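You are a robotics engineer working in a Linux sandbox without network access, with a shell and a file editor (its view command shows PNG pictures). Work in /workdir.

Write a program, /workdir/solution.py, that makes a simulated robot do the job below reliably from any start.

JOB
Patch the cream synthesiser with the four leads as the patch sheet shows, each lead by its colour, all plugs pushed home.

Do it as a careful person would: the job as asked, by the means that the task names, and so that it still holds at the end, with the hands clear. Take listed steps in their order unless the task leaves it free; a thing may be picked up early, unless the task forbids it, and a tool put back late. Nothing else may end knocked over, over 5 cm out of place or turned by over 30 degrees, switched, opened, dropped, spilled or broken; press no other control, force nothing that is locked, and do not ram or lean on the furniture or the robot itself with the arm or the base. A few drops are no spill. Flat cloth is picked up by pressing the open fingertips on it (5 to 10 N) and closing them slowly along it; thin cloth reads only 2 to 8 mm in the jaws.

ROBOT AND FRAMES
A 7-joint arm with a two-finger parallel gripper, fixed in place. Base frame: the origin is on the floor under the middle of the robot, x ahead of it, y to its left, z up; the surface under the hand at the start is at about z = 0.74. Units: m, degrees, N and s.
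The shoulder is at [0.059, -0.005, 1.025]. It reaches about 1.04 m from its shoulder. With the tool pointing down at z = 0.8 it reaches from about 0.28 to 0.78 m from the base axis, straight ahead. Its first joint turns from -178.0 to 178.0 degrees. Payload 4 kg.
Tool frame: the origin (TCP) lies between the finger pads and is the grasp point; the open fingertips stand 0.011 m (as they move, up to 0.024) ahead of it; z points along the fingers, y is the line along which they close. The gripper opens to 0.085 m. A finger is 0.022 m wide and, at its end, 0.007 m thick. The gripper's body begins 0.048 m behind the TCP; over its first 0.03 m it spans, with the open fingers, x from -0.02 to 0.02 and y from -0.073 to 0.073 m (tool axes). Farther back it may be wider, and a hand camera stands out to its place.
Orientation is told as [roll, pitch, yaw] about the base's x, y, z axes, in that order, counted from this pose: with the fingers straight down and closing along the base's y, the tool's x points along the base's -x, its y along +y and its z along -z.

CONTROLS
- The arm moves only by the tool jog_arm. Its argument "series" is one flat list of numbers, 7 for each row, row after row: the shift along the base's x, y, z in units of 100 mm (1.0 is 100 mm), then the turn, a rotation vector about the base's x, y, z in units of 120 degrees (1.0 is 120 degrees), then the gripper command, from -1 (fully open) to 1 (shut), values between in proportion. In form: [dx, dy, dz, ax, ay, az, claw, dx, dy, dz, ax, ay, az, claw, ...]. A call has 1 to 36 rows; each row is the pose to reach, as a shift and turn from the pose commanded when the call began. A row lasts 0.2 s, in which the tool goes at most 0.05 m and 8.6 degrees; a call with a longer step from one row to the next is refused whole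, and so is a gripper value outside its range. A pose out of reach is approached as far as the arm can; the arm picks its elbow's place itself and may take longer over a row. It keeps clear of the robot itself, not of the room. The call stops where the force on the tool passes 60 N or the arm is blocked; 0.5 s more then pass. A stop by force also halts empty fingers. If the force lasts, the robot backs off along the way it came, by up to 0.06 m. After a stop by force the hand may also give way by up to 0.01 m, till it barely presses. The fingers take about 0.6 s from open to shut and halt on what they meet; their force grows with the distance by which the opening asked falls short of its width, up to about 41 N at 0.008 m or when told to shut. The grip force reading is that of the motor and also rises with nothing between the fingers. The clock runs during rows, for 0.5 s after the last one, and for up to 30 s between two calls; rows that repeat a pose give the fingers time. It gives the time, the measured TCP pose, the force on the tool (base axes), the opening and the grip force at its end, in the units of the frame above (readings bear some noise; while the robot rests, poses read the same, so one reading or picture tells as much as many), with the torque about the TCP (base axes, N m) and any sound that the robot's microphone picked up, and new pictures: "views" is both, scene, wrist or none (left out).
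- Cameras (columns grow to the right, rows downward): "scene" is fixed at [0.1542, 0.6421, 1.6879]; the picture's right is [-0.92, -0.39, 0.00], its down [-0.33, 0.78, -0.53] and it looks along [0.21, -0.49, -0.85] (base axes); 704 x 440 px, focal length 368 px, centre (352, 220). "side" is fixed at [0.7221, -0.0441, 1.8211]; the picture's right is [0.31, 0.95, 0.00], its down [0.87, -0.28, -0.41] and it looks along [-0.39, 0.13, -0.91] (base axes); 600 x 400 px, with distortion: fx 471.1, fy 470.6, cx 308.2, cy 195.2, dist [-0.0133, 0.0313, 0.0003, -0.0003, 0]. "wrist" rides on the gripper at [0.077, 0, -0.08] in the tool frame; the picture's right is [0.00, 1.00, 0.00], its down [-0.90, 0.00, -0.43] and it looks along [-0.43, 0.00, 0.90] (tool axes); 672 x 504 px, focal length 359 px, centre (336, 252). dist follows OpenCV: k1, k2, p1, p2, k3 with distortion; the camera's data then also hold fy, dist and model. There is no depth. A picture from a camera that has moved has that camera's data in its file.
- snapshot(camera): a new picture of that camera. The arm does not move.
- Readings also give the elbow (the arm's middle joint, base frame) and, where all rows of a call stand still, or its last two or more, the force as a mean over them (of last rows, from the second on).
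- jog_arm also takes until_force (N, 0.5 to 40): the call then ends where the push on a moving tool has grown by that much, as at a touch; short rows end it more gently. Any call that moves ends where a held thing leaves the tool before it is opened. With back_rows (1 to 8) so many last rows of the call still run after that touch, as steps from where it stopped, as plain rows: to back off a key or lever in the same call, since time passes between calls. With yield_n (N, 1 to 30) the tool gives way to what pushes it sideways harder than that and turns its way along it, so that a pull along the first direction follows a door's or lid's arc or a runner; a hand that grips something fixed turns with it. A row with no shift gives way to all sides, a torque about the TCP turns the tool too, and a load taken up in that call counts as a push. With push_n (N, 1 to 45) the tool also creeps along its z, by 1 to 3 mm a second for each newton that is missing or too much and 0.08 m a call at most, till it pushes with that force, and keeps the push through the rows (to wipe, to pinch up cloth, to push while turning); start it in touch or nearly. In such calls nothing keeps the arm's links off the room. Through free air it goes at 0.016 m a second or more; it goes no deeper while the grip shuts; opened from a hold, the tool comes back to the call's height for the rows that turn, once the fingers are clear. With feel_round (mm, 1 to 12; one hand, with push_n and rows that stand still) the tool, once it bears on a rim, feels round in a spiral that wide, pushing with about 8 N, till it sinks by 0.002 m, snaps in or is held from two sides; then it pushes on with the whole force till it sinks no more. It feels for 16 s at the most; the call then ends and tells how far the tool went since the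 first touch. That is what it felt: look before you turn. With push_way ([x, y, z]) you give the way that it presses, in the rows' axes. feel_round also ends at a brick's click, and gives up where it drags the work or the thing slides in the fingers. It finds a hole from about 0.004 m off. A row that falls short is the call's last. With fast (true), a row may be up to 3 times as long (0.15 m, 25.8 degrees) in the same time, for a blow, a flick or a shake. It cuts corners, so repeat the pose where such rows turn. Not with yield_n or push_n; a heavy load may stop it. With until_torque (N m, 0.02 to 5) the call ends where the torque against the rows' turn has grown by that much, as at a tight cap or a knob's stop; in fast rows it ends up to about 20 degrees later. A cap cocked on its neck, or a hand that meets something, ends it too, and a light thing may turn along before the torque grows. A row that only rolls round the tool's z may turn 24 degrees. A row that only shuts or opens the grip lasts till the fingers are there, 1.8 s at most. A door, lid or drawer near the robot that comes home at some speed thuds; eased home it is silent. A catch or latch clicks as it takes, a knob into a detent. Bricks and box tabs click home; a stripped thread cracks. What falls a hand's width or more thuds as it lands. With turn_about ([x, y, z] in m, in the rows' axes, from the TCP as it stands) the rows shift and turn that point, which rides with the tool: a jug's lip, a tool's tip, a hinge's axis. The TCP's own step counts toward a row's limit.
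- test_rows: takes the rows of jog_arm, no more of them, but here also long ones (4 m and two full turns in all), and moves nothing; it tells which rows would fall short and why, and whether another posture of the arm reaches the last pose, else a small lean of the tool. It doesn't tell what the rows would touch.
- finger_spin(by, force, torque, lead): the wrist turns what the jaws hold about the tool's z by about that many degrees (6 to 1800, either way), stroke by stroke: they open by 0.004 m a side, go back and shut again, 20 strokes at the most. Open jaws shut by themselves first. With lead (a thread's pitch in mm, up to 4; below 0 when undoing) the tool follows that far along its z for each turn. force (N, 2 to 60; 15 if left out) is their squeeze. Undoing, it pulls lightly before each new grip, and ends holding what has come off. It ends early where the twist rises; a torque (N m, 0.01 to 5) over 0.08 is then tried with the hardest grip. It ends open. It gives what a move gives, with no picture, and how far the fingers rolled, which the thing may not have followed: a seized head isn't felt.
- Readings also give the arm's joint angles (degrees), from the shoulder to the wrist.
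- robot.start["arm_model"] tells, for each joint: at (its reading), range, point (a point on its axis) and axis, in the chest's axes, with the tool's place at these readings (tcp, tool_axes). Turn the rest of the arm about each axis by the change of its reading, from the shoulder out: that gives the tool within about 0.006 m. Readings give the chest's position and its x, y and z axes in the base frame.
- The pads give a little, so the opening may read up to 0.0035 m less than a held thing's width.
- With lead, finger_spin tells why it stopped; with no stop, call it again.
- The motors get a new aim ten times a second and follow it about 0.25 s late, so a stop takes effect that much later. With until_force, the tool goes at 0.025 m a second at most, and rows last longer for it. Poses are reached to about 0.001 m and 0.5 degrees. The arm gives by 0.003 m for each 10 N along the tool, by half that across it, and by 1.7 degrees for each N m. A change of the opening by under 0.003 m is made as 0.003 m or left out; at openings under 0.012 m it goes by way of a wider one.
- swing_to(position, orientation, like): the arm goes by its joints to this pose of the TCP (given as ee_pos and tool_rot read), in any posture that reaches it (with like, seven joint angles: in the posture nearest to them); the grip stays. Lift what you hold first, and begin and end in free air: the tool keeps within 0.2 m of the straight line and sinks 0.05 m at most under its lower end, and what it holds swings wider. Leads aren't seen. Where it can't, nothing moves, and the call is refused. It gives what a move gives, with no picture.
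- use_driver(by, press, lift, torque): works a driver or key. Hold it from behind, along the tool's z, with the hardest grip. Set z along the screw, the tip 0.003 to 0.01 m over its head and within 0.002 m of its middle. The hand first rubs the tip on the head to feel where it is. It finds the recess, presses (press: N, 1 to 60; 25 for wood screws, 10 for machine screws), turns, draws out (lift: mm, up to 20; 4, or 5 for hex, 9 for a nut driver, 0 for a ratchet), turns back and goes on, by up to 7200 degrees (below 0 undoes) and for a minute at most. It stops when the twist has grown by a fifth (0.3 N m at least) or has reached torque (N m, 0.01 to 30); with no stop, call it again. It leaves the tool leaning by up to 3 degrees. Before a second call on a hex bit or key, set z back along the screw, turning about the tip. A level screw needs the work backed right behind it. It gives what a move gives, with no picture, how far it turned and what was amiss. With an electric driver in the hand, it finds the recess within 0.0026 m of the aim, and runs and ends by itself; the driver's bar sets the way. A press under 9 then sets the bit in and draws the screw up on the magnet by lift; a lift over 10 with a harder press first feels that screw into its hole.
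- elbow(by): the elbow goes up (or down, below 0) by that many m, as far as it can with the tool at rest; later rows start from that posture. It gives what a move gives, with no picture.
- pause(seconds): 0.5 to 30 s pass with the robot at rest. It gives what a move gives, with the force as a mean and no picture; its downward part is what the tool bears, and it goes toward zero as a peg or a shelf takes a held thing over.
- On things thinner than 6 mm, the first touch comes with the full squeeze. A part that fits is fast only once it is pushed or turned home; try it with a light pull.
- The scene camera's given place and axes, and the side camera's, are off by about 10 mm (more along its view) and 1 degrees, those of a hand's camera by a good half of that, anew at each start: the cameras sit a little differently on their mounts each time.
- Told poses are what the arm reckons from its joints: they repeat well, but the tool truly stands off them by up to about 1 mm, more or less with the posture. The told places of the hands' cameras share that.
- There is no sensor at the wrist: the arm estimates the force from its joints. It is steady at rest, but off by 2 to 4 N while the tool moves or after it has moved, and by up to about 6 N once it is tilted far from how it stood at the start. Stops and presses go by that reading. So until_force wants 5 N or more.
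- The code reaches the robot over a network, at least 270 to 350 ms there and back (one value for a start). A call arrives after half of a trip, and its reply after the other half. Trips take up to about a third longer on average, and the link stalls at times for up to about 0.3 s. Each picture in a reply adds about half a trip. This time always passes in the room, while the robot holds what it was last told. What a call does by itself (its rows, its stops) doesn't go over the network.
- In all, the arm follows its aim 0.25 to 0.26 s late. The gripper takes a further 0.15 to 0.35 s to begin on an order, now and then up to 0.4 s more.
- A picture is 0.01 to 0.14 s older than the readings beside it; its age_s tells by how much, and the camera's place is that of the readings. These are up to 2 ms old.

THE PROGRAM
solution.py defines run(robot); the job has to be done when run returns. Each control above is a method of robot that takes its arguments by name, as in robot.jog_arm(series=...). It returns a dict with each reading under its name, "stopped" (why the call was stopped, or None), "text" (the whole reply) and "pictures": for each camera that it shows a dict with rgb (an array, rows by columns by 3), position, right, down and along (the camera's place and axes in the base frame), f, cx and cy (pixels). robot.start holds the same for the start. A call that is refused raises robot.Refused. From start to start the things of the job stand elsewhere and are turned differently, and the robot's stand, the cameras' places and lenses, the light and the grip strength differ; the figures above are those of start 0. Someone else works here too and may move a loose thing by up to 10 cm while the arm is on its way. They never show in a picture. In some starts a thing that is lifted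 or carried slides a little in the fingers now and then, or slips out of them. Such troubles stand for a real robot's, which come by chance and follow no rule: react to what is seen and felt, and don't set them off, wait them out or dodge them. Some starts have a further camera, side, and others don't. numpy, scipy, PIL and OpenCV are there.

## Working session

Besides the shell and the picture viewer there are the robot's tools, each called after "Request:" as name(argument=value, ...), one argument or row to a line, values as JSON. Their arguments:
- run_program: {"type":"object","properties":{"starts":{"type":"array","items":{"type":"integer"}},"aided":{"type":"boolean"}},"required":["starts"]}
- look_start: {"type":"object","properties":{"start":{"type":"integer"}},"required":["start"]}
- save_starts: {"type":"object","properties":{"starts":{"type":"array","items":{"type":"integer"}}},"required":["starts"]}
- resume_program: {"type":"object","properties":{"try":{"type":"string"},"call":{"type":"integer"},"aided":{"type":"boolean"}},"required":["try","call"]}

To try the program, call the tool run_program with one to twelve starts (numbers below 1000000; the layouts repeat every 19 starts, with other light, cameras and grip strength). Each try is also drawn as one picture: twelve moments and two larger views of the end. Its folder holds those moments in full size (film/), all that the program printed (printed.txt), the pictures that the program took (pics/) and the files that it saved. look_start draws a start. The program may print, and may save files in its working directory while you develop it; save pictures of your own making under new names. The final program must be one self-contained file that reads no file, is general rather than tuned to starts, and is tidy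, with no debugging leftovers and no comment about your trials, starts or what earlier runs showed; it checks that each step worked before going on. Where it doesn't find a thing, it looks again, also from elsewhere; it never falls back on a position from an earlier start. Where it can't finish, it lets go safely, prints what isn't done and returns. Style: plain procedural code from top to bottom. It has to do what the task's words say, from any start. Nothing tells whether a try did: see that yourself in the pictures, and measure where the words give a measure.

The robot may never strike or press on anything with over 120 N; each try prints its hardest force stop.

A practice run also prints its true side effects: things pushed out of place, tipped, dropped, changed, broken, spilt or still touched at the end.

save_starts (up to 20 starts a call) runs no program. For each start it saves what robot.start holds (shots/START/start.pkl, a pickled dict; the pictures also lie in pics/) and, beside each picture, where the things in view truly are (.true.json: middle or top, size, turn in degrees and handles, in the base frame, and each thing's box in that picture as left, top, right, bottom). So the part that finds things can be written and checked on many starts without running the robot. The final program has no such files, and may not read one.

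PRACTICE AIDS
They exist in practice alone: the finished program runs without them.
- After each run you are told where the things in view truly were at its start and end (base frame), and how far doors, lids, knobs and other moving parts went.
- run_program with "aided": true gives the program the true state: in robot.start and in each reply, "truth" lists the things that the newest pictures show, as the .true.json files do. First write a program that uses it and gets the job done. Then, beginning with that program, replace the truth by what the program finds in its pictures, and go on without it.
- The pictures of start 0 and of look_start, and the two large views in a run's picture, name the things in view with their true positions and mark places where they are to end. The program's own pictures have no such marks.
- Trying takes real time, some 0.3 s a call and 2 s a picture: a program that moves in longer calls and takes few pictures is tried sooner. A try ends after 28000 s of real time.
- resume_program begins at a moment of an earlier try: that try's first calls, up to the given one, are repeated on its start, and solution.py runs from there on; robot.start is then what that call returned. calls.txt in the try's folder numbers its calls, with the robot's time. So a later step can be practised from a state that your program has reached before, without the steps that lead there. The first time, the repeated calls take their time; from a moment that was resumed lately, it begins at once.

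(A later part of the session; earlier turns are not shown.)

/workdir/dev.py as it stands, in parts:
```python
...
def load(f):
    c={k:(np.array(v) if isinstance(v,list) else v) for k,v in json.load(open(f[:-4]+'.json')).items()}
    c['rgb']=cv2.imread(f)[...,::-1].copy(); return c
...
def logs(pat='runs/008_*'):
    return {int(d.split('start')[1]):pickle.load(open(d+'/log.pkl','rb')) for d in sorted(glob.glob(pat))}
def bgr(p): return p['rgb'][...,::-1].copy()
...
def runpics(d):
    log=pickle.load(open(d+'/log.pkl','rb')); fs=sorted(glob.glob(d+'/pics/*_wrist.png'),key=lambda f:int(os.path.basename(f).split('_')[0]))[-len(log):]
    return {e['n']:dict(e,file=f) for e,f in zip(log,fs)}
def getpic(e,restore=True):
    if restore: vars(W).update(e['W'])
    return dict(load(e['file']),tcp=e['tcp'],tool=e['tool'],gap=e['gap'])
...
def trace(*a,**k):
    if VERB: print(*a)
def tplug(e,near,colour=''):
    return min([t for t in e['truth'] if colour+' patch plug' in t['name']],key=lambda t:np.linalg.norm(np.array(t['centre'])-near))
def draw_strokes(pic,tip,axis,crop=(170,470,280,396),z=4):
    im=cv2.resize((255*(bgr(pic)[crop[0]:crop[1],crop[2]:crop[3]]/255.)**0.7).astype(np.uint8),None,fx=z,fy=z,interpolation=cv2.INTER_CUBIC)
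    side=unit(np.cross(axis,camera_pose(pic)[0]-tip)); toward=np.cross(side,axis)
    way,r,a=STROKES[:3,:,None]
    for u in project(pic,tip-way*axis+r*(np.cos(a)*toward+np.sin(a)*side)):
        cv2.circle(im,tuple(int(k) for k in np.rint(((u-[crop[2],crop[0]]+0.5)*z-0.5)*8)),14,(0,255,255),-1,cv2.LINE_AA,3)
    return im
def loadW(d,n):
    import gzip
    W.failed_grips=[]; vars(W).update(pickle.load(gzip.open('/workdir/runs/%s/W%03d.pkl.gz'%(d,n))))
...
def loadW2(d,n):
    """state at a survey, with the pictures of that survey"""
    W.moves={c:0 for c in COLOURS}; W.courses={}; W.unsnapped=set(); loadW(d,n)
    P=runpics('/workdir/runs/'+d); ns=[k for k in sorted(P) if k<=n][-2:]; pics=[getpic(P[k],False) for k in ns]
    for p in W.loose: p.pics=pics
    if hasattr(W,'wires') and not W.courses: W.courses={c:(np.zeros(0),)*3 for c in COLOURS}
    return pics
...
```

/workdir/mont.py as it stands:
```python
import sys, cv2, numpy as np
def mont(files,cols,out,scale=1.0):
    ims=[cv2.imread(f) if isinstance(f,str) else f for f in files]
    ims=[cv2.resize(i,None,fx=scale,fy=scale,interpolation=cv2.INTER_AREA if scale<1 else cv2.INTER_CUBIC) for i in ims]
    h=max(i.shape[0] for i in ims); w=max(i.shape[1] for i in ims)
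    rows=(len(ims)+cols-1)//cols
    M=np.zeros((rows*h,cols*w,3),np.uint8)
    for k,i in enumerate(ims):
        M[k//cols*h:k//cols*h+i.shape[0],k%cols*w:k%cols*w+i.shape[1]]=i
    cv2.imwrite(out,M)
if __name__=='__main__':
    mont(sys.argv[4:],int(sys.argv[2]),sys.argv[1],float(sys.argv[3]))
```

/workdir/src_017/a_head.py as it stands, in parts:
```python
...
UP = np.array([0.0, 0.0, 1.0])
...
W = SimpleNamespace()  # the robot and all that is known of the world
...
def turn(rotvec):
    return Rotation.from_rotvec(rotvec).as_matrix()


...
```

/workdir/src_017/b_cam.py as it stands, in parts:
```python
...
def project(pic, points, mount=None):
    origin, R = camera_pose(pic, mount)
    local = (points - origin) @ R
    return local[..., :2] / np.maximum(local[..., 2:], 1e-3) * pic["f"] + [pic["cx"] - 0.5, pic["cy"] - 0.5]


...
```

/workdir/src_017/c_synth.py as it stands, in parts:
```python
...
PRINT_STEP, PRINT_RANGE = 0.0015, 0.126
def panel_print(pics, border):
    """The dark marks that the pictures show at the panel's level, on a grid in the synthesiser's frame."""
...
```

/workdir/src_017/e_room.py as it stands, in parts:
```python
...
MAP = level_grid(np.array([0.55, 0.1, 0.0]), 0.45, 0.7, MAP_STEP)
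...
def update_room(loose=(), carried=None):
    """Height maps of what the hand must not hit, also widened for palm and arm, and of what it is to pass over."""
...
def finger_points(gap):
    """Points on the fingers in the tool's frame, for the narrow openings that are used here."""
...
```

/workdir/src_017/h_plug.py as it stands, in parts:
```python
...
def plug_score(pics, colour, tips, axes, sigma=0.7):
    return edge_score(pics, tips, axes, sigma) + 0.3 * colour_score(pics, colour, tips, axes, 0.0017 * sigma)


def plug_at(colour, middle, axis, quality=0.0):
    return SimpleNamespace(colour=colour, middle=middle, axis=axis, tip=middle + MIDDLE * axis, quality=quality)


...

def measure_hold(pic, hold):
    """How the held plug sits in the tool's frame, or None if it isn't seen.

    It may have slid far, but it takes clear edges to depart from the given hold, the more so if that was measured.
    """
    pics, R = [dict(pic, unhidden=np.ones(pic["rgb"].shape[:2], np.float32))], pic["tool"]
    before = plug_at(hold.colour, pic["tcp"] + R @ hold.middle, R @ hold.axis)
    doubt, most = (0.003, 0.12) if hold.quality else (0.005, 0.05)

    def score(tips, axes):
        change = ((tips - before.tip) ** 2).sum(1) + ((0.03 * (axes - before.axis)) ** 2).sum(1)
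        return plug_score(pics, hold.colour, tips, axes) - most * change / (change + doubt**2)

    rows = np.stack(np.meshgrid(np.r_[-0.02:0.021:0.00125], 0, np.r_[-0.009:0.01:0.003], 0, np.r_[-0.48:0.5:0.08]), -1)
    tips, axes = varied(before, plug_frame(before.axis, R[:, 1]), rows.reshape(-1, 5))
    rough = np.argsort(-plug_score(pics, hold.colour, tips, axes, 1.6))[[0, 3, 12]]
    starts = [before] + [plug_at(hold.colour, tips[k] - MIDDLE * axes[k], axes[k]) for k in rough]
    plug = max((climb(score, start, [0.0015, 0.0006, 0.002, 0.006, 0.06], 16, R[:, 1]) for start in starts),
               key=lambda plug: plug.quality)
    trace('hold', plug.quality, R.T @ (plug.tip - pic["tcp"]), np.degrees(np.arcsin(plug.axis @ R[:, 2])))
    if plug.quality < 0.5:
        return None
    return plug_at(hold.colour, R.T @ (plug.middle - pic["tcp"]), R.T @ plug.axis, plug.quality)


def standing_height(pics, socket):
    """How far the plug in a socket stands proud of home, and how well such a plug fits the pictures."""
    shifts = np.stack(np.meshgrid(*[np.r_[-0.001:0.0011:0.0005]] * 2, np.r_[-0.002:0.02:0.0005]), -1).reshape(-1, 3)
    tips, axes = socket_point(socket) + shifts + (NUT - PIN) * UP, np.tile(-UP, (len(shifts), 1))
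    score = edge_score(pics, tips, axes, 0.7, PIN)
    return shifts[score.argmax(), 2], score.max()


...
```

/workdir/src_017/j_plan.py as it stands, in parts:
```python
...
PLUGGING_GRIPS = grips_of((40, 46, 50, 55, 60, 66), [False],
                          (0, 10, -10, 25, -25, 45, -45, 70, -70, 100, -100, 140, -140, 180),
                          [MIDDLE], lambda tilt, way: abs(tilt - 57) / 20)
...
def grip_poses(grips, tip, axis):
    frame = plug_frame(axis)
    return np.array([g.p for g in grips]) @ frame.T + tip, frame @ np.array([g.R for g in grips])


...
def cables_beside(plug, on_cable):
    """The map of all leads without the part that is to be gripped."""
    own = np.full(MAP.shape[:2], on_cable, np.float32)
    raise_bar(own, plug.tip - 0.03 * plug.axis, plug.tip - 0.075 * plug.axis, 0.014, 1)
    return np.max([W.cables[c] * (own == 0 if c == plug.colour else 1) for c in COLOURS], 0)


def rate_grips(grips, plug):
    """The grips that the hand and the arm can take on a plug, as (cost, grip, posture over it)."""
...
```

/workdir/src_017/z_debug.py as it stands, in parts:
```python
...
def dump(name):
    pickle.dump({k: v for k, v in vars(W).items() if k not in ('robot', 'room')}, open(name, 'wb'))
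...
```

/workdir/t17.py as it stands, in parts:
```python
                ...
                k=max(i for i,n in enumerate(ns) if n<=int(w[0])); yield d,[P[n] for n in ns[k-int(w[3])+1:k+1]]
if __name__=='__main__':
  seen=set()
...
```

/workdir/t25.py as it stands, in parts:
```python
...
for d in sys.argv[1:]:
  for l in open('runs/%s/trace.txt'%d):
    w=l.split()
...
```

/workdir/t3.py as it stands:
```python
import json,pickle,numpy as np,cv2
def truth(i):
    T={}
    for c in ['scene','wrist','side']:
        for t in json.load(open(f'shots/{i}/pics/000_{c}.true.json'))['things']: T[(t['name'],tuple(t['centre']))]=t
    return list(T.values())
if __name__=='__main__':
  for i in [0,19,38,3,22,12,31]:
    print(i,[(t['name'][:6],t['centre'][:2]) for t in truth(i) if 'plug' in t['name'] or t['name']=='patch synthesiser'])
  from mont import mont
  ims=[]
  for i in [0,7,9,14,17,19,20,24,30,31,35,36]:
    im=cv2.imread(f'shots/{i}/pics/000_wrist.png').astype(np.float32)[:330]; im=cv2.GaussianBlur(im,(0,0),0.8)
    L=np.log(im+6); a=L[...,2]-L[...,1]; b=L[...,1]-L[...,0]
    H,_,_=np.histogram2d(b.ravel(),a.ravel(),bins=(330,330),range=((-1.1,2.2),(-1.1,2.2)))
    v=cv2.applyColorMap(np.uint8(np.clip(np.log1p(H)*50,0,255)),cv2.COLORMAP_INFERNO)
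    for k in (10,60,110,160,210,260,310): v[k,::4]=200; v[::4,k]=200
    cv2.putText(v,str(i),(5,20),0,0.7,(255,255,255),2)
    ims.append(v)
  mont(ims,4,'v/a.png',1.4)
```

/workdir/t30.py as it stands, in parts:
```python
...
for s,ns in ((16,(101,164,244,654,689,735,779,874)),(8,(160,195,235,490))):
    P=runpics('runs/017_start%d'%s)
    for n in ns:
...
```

View /workdir/v/a.png

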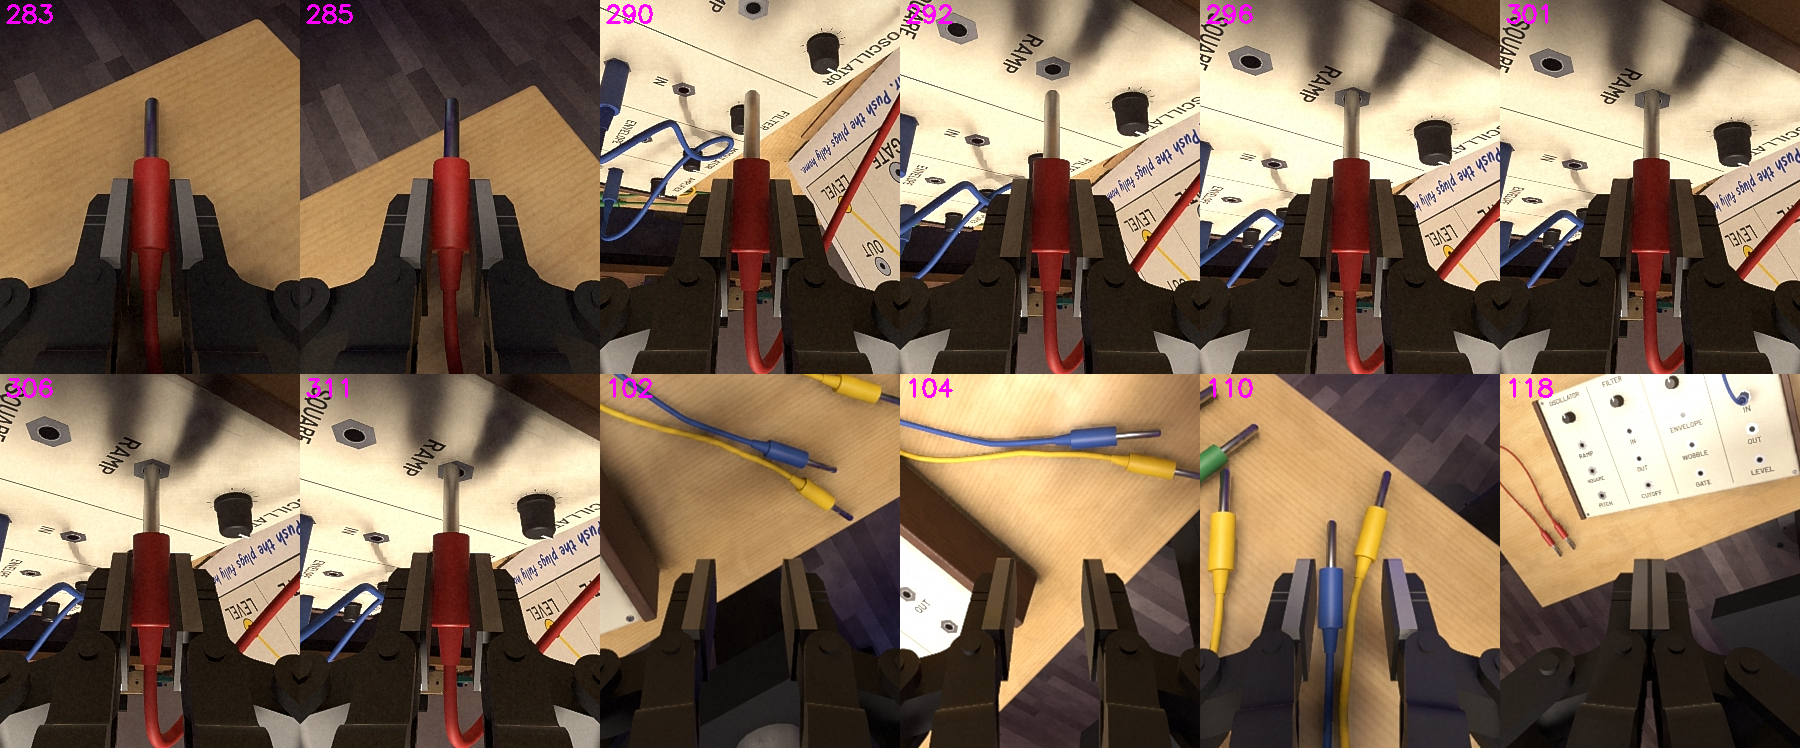

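```bash
cd /workdir; cat > t32.py <<'E'
from dev import *
ims=[]
P=runpics('runs/017_start16')
def pivoted(h,deg,way=0.054,slide=0,depth=0):
    c=h.tip-way*h.axis; ax=turn([0,np.radians(deg),0])@h.axis
    tip=c+(way+slide)*ax+depth*np.cross(ax,[0,1,0]); return tip,ax
for n in (285,290,292,296):
    e=P[n]; pic=getpic(e); R=e['tool']; h=W.hold
    pics=[dict(pic,unhidden=np.ones(pic['rgb'].shape[:2],np.float32))]
    before=plug_at('red',e['tcp']+R@h.middle,R@h.axis)
    out=[]
    for deg in range(-15,16,3):
        best=None
        rows=[pivoted(h,deg,0.054,s,d) for s in np.r_[-0.005:0.005:0.0003] for d in np.r_[-0.005:0.005:0.0005]]
        tips=np.array([e['tcp']+R@r[0] for r in rows]); axes=np.array([R@r[1] for r in rows])
        sc=np.max([plug_score(pics,'red',tips+y*R[:,1],axes) for y in (-0.0003,0,0.0003)],0); k=sc.argmax()
        out.append((deg,round(float(sc[k]),3),round((np.r_[-0.005:0.005:0.0003][k//20])*1000,1),round(np.r_[-0.005:0.005:0.0005][k%20]*1000,1),tips[k],axes[k]))
    print(n,[tuple(map(float,o[:4])) for o in out])
    ims.append(draw_strokes(pic,before.tip,before.axis,crop=(200,450,296,376),z=4))
    o=max(out,key=lambda o:o[1]); ims.append(draw_strokes(pic,o[4],o[5],crop=(200,450,296,376),z=4))
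mont(ims,8,'v/a.png',0.8)
E
python3 t32.py
```

```text
285 [(-15.0, 0.768, -1.7, -5.0), (-12.0, 0.769, -2.0, -5.0), (-9.0, 0.788, -2.6, -5.0), (-6.0, 0.788, -2.6, -5.0), (-3.0, 0.809, -1.1, -2.0), (0.0, 0.819, -0.5, -0.0), (3.0, 0.77, 0.1, 2.5), (6.0, 0.739, -0.5, -0.0), (9.0, 0.729, -0.2, 2.0), (12.0, 0.716, -0.5, 1.5), (15.0, 0.702, -0.8, 1.0)]
290 [(-15.0, 0.741, -1.7, -5.0), (-12.0, 0.755, -1.1, -4.0), (-9.0, 0.791, -2.0, -4.5), (-6.0, 0.807, -1.1, -3.0), (-3.0, 0.839, -1.7, -4.0), (0.0, 0.867, -0.5, -1.0), (3.0, 0.878, 0.1, 1.5), (6.0, 0.915, 0.1, 0.5), (9.0, 0.947, 0.4, 3.0), (12.0, 0.897, 0.1, 4.5), (15.0, 0.827, 0.1, 2.5)]
292 [(-15.0, 0.747, -1.7, -5.0), (-12.0, 0.765, -1.1, -3.5), (-9.0, 0.784, -2.0, -4.5), (-6.0, 0.808, -2.0, -4.0), (-3.0, 0.824, -1.1, -2.5), (0.0, 0.838, -0.5, -1.5), (3.0, 0.841, -0.2, -1.0), (6.0, 0.893, 0.4, 1.0), (9.0, 0.904, 0.4, 3.0), (12.0, 0.848, 0.1, 4.5), (15.0, 0.813, 0.1, 3.5)]
296 [(-15.0, 0.749, -0.5, -3.5), (-12.0, 0.751, -0.2, -2.0), (-9.0, 0.772, -1.4, -3.0), (-6.0, 0.793, -0.5, -1.5), (-3.0, 0.818, -1.4, -3.0), (0.0, 0.834, -0.5, -0.0), (3.0, 0.851, 0.1, 1.5), (6.0, 0.885, 0.1, 1.5), (9.0, 0.898, 0.4, 4.0), (12.0, 0.899, 0.4, 4.0), (15.0, 0.868, -0.2, 4.5)]
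```

View /workdir/v/a.png

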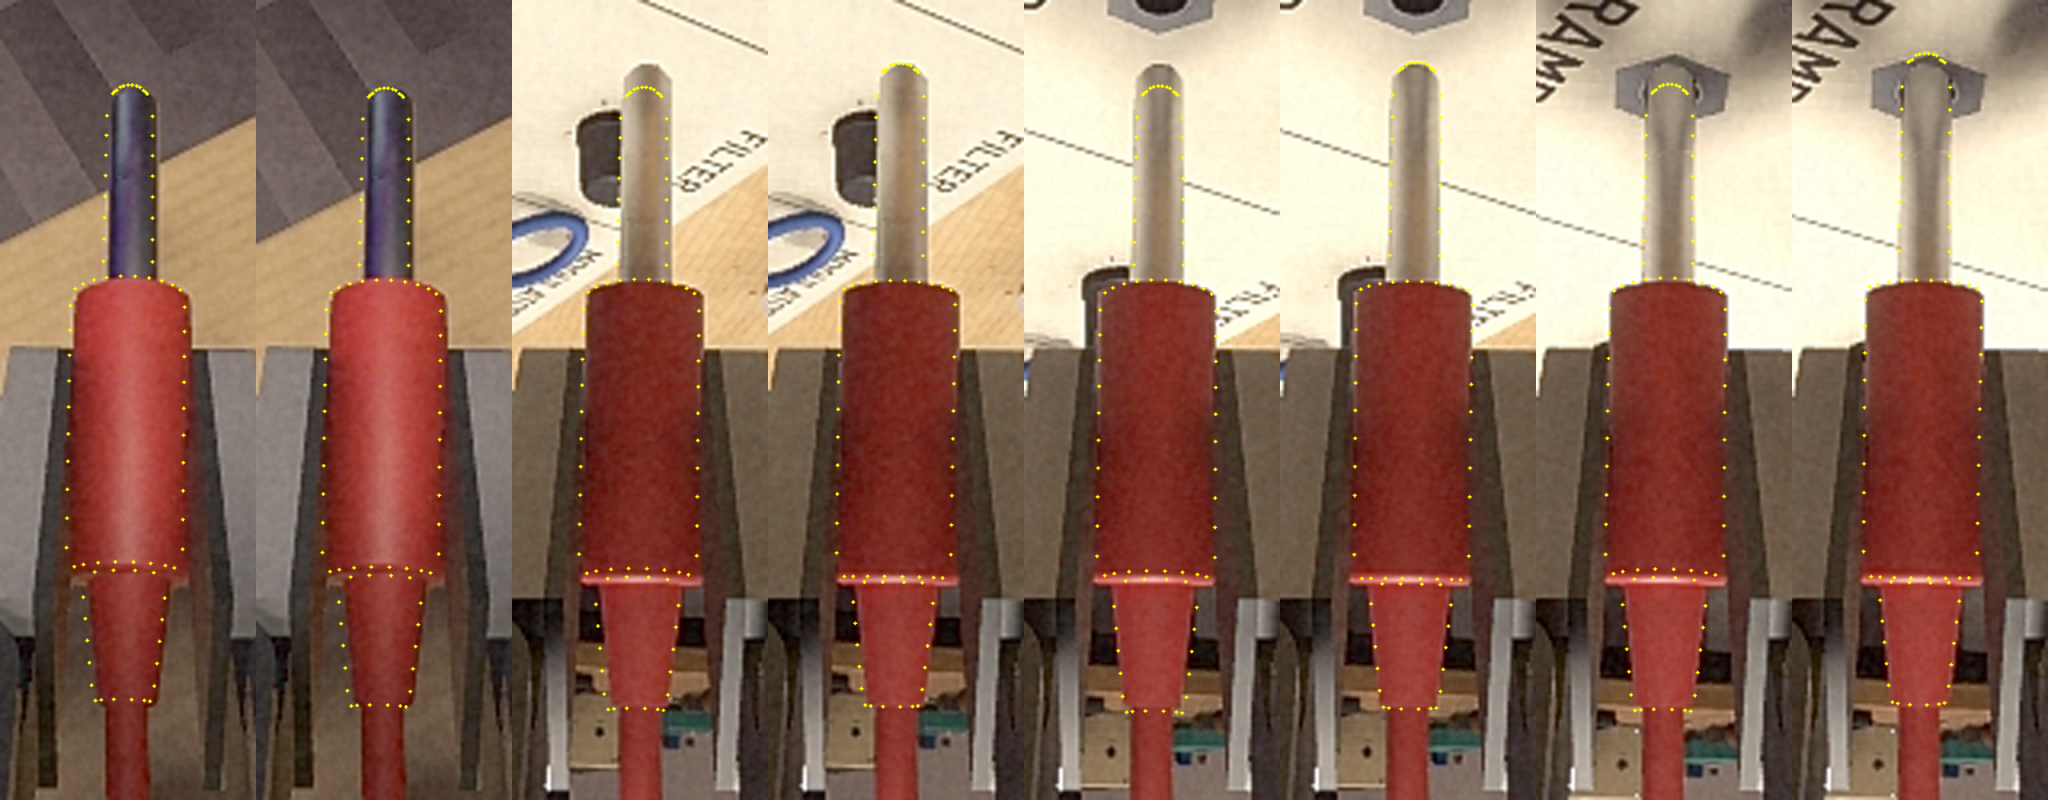

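```bash
cd /workdir; cat > t33.py <<'E'
from dev import *
import re,inspect
from multiprocessing import Pool
src=open('src/h_plug.py').read(); src=src[src.index('def measure_hold'):src.index('def standing_height')]
def variant(a,b):
    g=dict(globals()); exec(src.replace('(0.003, 0.12) if hold.quality else (0.005, 0.05)','(0.003, %f) if hold.quality else (0.005, %f)'%(a,b)),g); return g['measure_hold']
V=[(0.12,0.05),(0.06,0.05),(0.04,0.04),(0.025,0.025),(0,0)]
F=[variant(*v) for v in V]
def job(d):
    P=runpics(d); res=[]
    ns=[int(l.split()[0]) for l in open(d+'/trace.txt') if len(l.split())>2 and l.split()[2]=='hold']
    for n in ns:
        if n not in P or not P[n]['truth']: continue
        e=P[n]; pic=getpic(e); R=e['tool']; h=W.hold
        try: t=tplug(e,e['tcp']+R@[0,0,0.03],h.colour)
        except: continue
        row=[]
        for f in F:
            m=f(pic,h)
            if m is None: row.append((np.nan,)*3); continue
            c=e['tcp']+R@(m.tip-0.037*m.axis); tilt=np.degrees(np.arccos(abs((R@m.axis)[2])))
            row.append((np.linalg.norm(c-t['centre'])*1000,tilt-min(t['tilt'],180-t['tilt']),m.quality))
        res.append((d,n,t['tilt'],h.quality>0,np.array(row)))
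    return res
if __name__=='__main__':
    ds=[d for d in sorted(glob.glob('runs/01[2-7]_*')) if os.path.exists(d+'/log.pkl')]
    with Pool(2) as p: R=sum(p.map(job,ds,1),[])
    pickle.dump(R,open('holdbench.pkl','wb'))
    print(len(R))
    for k,v in enumerate(V):
        a=np.array([r[4][k] for r in R if r[2]<40]); print(v,len(a),'nan',np.isnan(a[:,0]).sum(),'tilt>2.5',(abs(a[:,1])>2.5).sum(),'>4',(abs(a[:,1])>4).sum(),'c>3',(a[:,0]>3).sum(),'med',np.nanmedian(abs(a[:,:2]),0))
E
time python3 t33.py
```

```text
259
(0.12, 0.05) 174 nan 1 tilt>2.5 11 >4 6 c>3 6 med [1.2939 0.5317]
(0.06, 0.05) 174 nan 1 tilt>2.5 6 >4 1 c>3 6 med [1.3906 0.5696]
(0.04, 0.04) 174 nan 1 tilt>2.5 7 >4 4 c>3 9 med [1.4707 0.5968]
(0.025, 0.025) 174 nan 1 tilt>2.5 6 >4 3 c>3 7 med [1.4843 0.5823]
(0, 0) 174 nan 0 tilt>2.5 7 >4 4 c>3 13 med [1.5917 0.5577]
real	5m43.471s
user	10m14.409s
sys	0m18.392s
```

```bash
cd /workdir; cat > t34.py <<'E'
import pickle,numpy as np
np.set_printoptions(suppress=True,precision=1,linewidth=200)
R=pickle.load(open('holdbench.pkl','rb'))
for d,n,t,q,a in R:
    if t<40 and (np.nanmax(abs(a[:,1]))>2.5 or np.nanmax(a[:,0])>3 or np.isnan(a).any()): print(d[5:],n,t,int(q),'c',a[:,0],'tilt',a[:,1],'q',(a[:,2]*100).round())
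print()
for d,n,t,q,a in R:
    if t>=40 and (np.nanmax(abs(a[:,1]))>4 or np.nanmax(a[:,0])>4 or np.isnan(a).any()): print(d[5:],n,t,int(q),'c',a[[1,4],0],'tilt',a[[1,4],1],'q',(a[[1,4],2]*100).round())
E
python3 t34.py 2>/dev/null
```

```text
014_start2 2 1 1 c [4.2 5.  5.2 5.4 5.7] tilt [3.1 3.9 4.1 4.4 4.7] q [74. 77. 78. 79. 81.]
014_start2 4 5 1 c [4.1 3.1 7.7 7.7 7.7] tilt [-2.6 -1.6 18.9 18.9 19. ] q [68. 69. 72. 74. 76.]
014_start2 7 19 1 c [2.3 2.3 2.3 2.3 2.3] tilt [2.8 2.8 2.7 2.8 2.8] q [72. 78. 80. 81. 84.]
016_start0 307 1 1 c [1.1 8.  8.  8.  8. ] tilt [-0.5  2.7  2.8  2.8  2.7] q [66. 70. 72. 73. 75.]
016_start16 75 19 1 c [5.4 5.4 5.7 1.2 1.6] tilt [  3.9   3.9 -13.9  -4.5   0.5] q [52. 58. 66. 67. 84.]
016_start16 77 7 1 c [4.7 4.6 4.5 3.2 1.2] tilt [-5.8 -5.8 -5.7  1.1  0.4] q [63. 63. 63. 76. 79.]
016_start16 79 6 1 c [4.8 1.3 0.7 0.6 3.3] tilt [-4.7 -1.6 -0.6 -0.5 -0.9] q [57. 69. 71. 72. 70.]
016_start16 112 3 1 c [1.1 1.1 1.1 1.1 1. ] tilt [-2.6 -2.6 -2.6 -2.6 -2.5] q [69. 70. 70. 70. 70.]
016_start16 203 1 1 c [1.5 1.6 1.7 1.7 3.6] tilt [ 0.9  1.1  1.1  1.2 11.9] q [78. 80. 80. 80. 81.]
016_start8 57 1 1 c [2.5 2.9 3.  3.1 3.2] tilt [0.5 0.9 1.  1.  1.2] q [77. 78. 79. 79. 79.]
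016_start8 647 0 1 c [2.8 2.9 2.9 2.9 3. ] tilt [0.1 0.2 0.2 0.3 0.4] q [68. 68. 68. 68. 69.]
016_start8 651 0 1 c [2.3 2.4 2.5 2.6 3. ] tilt [0.2 0.3 0.3 0.4 0.6] q [68. 68. 68. 68. 68.]
016_start8 655 0 1 c [2.5 2.7 2.8 2.9 3.4] tilt [0.1 0.2 0.3 0.4 0.6] q [67. 67. 67. 67. 67.]
016_start8 683 2 1 c [2.7 2.9 3.1 3.2 3.8] tilt [-0.3  0.1  0.4  0.6  1.2] q [66. 67. 68. 68. 69.]
017_start16 110 33 1 c [ nan  nan  nan  nan 14.2] tilt [  nan   nan   nan   nan -19.1] q [nan nan nan nan 52.]
017_start16 290 9 1 c [2.2 1.6 1.5 1.5 1.5] tilt [-8.3 -0.3 -0.2 -0.2 -0.1] q [87. 91. 92. 94. 96.]
017_start16 292 9 1 c [2.3 1.4 1.4 1.4 1.5] tilt [-8.9 -0.9 -0.8 -0.8 -0.8] q [84. 87. 89. 90. 92.]
017_start16 319 11 1 c [2.3 1.3 1.3 1.3 1.3] tilt [-10.3  -0.6  -0.5  -0.5  -0.4] q [83. 86. 88. 89. 92.]
017_start16 346 11 1 c [2.3 1.9 1.9 1.9 1.9] tilt [-9.8  0.1  0.   0.1  0.1] q [82. 86. 88. 90. 92.]
017_start5 282 2 1 c [1.4 1.3 2.9 2.9 3.3] tilt [-1.1 -0.5  0.7  0.8  1. ] q [91. 92. 93. 93. 95.]
017_start5 284 2 1 c [1.5 2.9 3.6 3.8 4.3] tilt [-1.3 -0.1  0.4  0.5  0.9] q [89. 90. 91. 92. 93.]
017_start8 498 3 1 c [3.1 3.1 3.1 3.  2.9] tilt [0.6 0.6 0.6 0.5 0.5] q [72. 77. 79. 80. 83.]

017_start16 103 90 0 c [23.1 23. ] tilt [-32.1 -32.2] q [60. 65.]
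017_start16 246 90 0 c [ nan 11.4] tilt [  nan -35.6] q [nan 56.]
017_start16 691 90 0 c [1.2 1.5] tilt [-24.4 -25.3] q [66. 70.]
017_start16 737 90 0 c [6. 6.] tilt [-24.1 -24.1] q [62. 67.]
017_start16 781 90 0 c [4.5 7.1] tilt [-44.3 -11.5] q [58. 66.]
017_start16 876 90 0 c [10.8 10.8] tilt [-55.3 -55.3] q [58. 63.]
017_start16 880 56 1 c [10.6 14.6] tilt [-54.6 -52.8] q [51. 54.]
017_start16 882 56 1 c [11.9 28.6] tilt [-54.8 -38.6] q [53. 56.]
017_start16 884 58 1 c [11.9 15.6] tilt [-57.7 -55.4] q [54. 57.]
017_start16 886 57 1 c [12.4 25.3] tilt [-56.3 -41.5] q [51. 54.]
017_start16 888 58 1 c [11.6 15.8] tilt [-57.6 -48.9] q [53. 54.]
017_start16 890 58 1 c [12.  14.7] tilt [-57.6 -57.5] q [53. 55.]
017_start16 892 57 1 c [11.6 15.4] tilt [-56.6 -56.2] q [55. 56.]
017_start8 492 90 0 c [ 6.5 11.6] tilt [ -2.3 -30.1] q [63. 57.]
```

```bash
cd /workdir; cat > t35.py <<'E'
from dev import *
pics=loadW2('017_start15',104)
plug=[p for p in W.loose if p.colour=='blue'][0]
P=runpics('runs/017_start15'); pic=getpic(P[110],False)
update_room([o for o in W.loose if o is not plug],'blue')
o=rate_grips(PLUGGING_GRIPS,plug); print([(round(float(c),2),g.kind,g.opening,g.p.round(4)) for c,g,_ in o[:5]])
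g=o[0][1]; p,R=(k[0] for k in grip_poses([g],plug.tip,plug.axis))
ims=[]
for pc in pics+[pic]:
    im=cv2.resize(bgr(pc),None,fx=3,fy=3,interpolation=cv2.INTER_CUBIC)
    pts=MAP[cables_beside(plug,False)>0]+(W.table+0.002)*UP
    for u in project(pc,pts): cv2.circle(im,tuple(int(k*3+1) for k in u),1,(255,0,255),-1)
    f=finger_points(g.opening)@R.T+p
    for u in project(pc,f[f[:,2]<W.table+0.006]): cv2.circle(im,tuple(int(k*3+1) for k in u),2,(255,255,255),-1)
    c=(project(pc,plug.middle)*3).astype(int); ims.append(np.pad(im,((300,300),(300,300),(0,0)))[c[1]+50:c[1]+550,c[0]+50:c[0]+550])
mont(ims,3,'v/a.png',1.0)
E
python3 t35.py
```

```text
[(1.72, (50, False, -10, 0.046), 0.024, array([-0.0644,  0.0037,  0.021 ])), (1.72, (50, False, -10, 0.046), 0.024, array([-0.0644,  0.0037,  0.021 ])), (1.72, (50, False, -10, 0.046), 0.024, array([-0.0644,  0.0037,  0.021 ])), (1.79, (50, False, -10, 0.046), 0.024, array([-0.0644,  0.0037,  0.021 ])), (1.79, (50, False, -10, 0.046), 0.024, array([-0.0644,  0.0037,  0.021 ]))]
```

View /workdir/v/a.png

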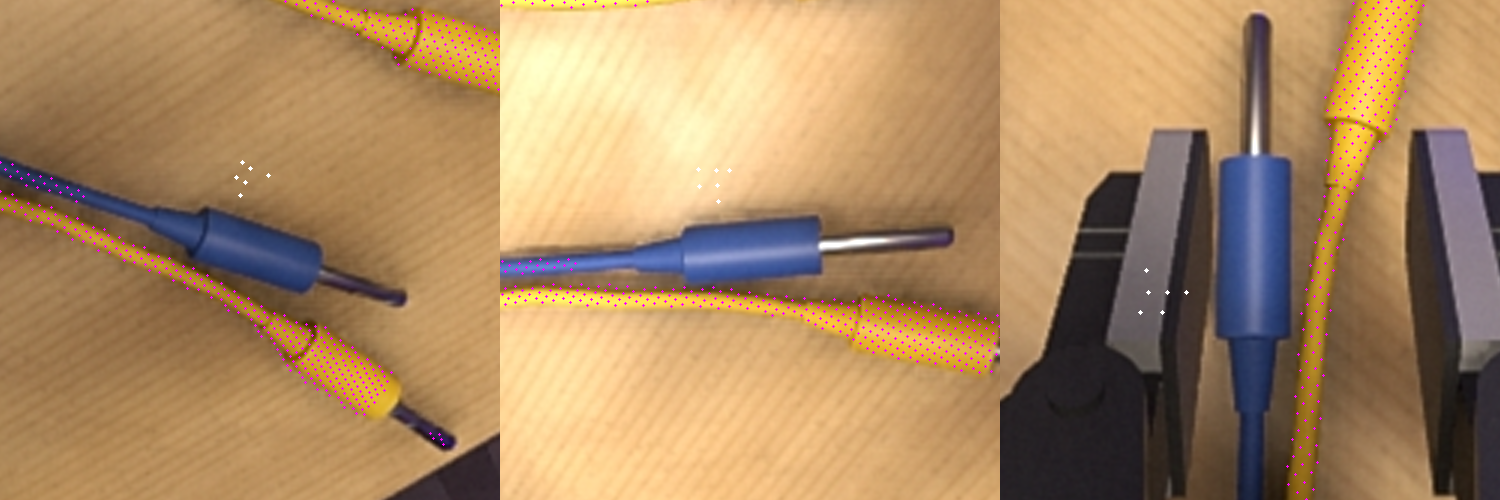

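```bash
cd /workdir; cat > t36.py <<'E'
from dev import *
from multiprocessing import Pool
def scores(pics):
    image=panel_print(pics,PRINT_RANGE); out=[]
    for yaw in np.radians(np.r_[-24:25:1.5]):
        rotation=cv2.getRotationMatrix2D((np.array(W.print.shape[::-1])-1)/2,np.degrees(yaw),1)
        out.append(cv2.matchTemplate(image,cv2.warpAffine(W.print,rotation,W.print.shape[::-1]),cv2.TM_CCORR)/(W.print**2).sum())
    out=np.array(out); c=out.shape[1]//2
    stay=out[15:18,c-4:c+5,c-4:c+5].max(); o=out.copy(); o[:,c-12:c+13,c-12:c+13]=-1
    return stay,o.max(),np.array(np.unravel_index(o.argmax(),o.shape))-[16,c,c],image
def job(s):
    d='017_start%d'%s; n0=int(sorted(glob.glob('runs/'+d+'/W*.gz'))[0].split('W')[-1][:3]); loadW(d,n0)
    P=runpics('runs/'+d); res=[]
    ns=[int(l.split()[0]) for l in open('runs/'+d+'/trace.txt') if len(l.split())>2 and l.split()[2] in('holes','again')]
    for n in ns:
        if n not in P: continue
        pic=getpic(P[n]); a=scores([pic]); res.append((s,n,*a[:3]))
        if s==15 and n==315:
            im=a[3]; cv2.imwrite('v/a.png',np.hstack([cv2.resize(np.clip(128-im*800,0,255).astype(np.uint8),None,fx=504/im.shape[0],fy=504/im.shape[0])[:504,:,None].repeat(3,2),bgr(pic)]))
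    return res
if __name__=='__main__':
    with Pool(2) as p: R=sum(p.map(job,[15,16,8,5],1),[])
    print(len(R)); 
    for r in sorted(R,key=lambda r:r[2]-r[3])[:14]: print(r[0],r[1],round(r[2],3),round(r[3],3),r[4])
    a=np.array([r[2:4] for r in R]); print(np.percentile(a,[5,25,50,75,95,100],axis=0).T)
E
time python3 t36.py; grep -h MOVED runs/01[5-7]*/trace.txt | cut -c1-150
```

```text
134
15 318 0.229 0.364 [ 0 57  0]
5 260 0.0 0.059 [-15 -57 -63]
15 134 0.007 0.062 [  9  81 -41]
15 110 0.001 0.056 [  9  82 -32]
8 421 0.024 0.079 [  0 -25 -16]
15 493 0.011 0.066 [  9  84 -16]
15 231 0.0 0.054 [  0 -27 -84]
5 40 0.018 0.064 [  3  73 -45]
8 145 0.0 0.041 [14 69  8]
8 323 0.009 0.05 [ -9  58 -78]
16 229 0.0 0.038 [ -6 -62 -54]
5 438 0.0 0.036 [  6  84 -46]
8 526 0.028 0.063 [  2  81 -20]
16 858 0.008 0.042 [ 0 23 83]
[[0.     0.0276 0.233  0.3386 0.5002 0.6229]
 [0.0127 0.0584 0.176  0.2309 0.2739 0.3644]]
315 740 MOVED 0.2194 False [0.0192 0.0818 0.     0.    ]
318 746 MOVED 0.3644 True [-0.0194 -0.0834  0.     -0.0024]
357 836 MOVED 0.3155 True [-0.      0.0024  0.      0.002 ]
real	0m9.669s
user	0m17.399s
sys	0m0.291s
```

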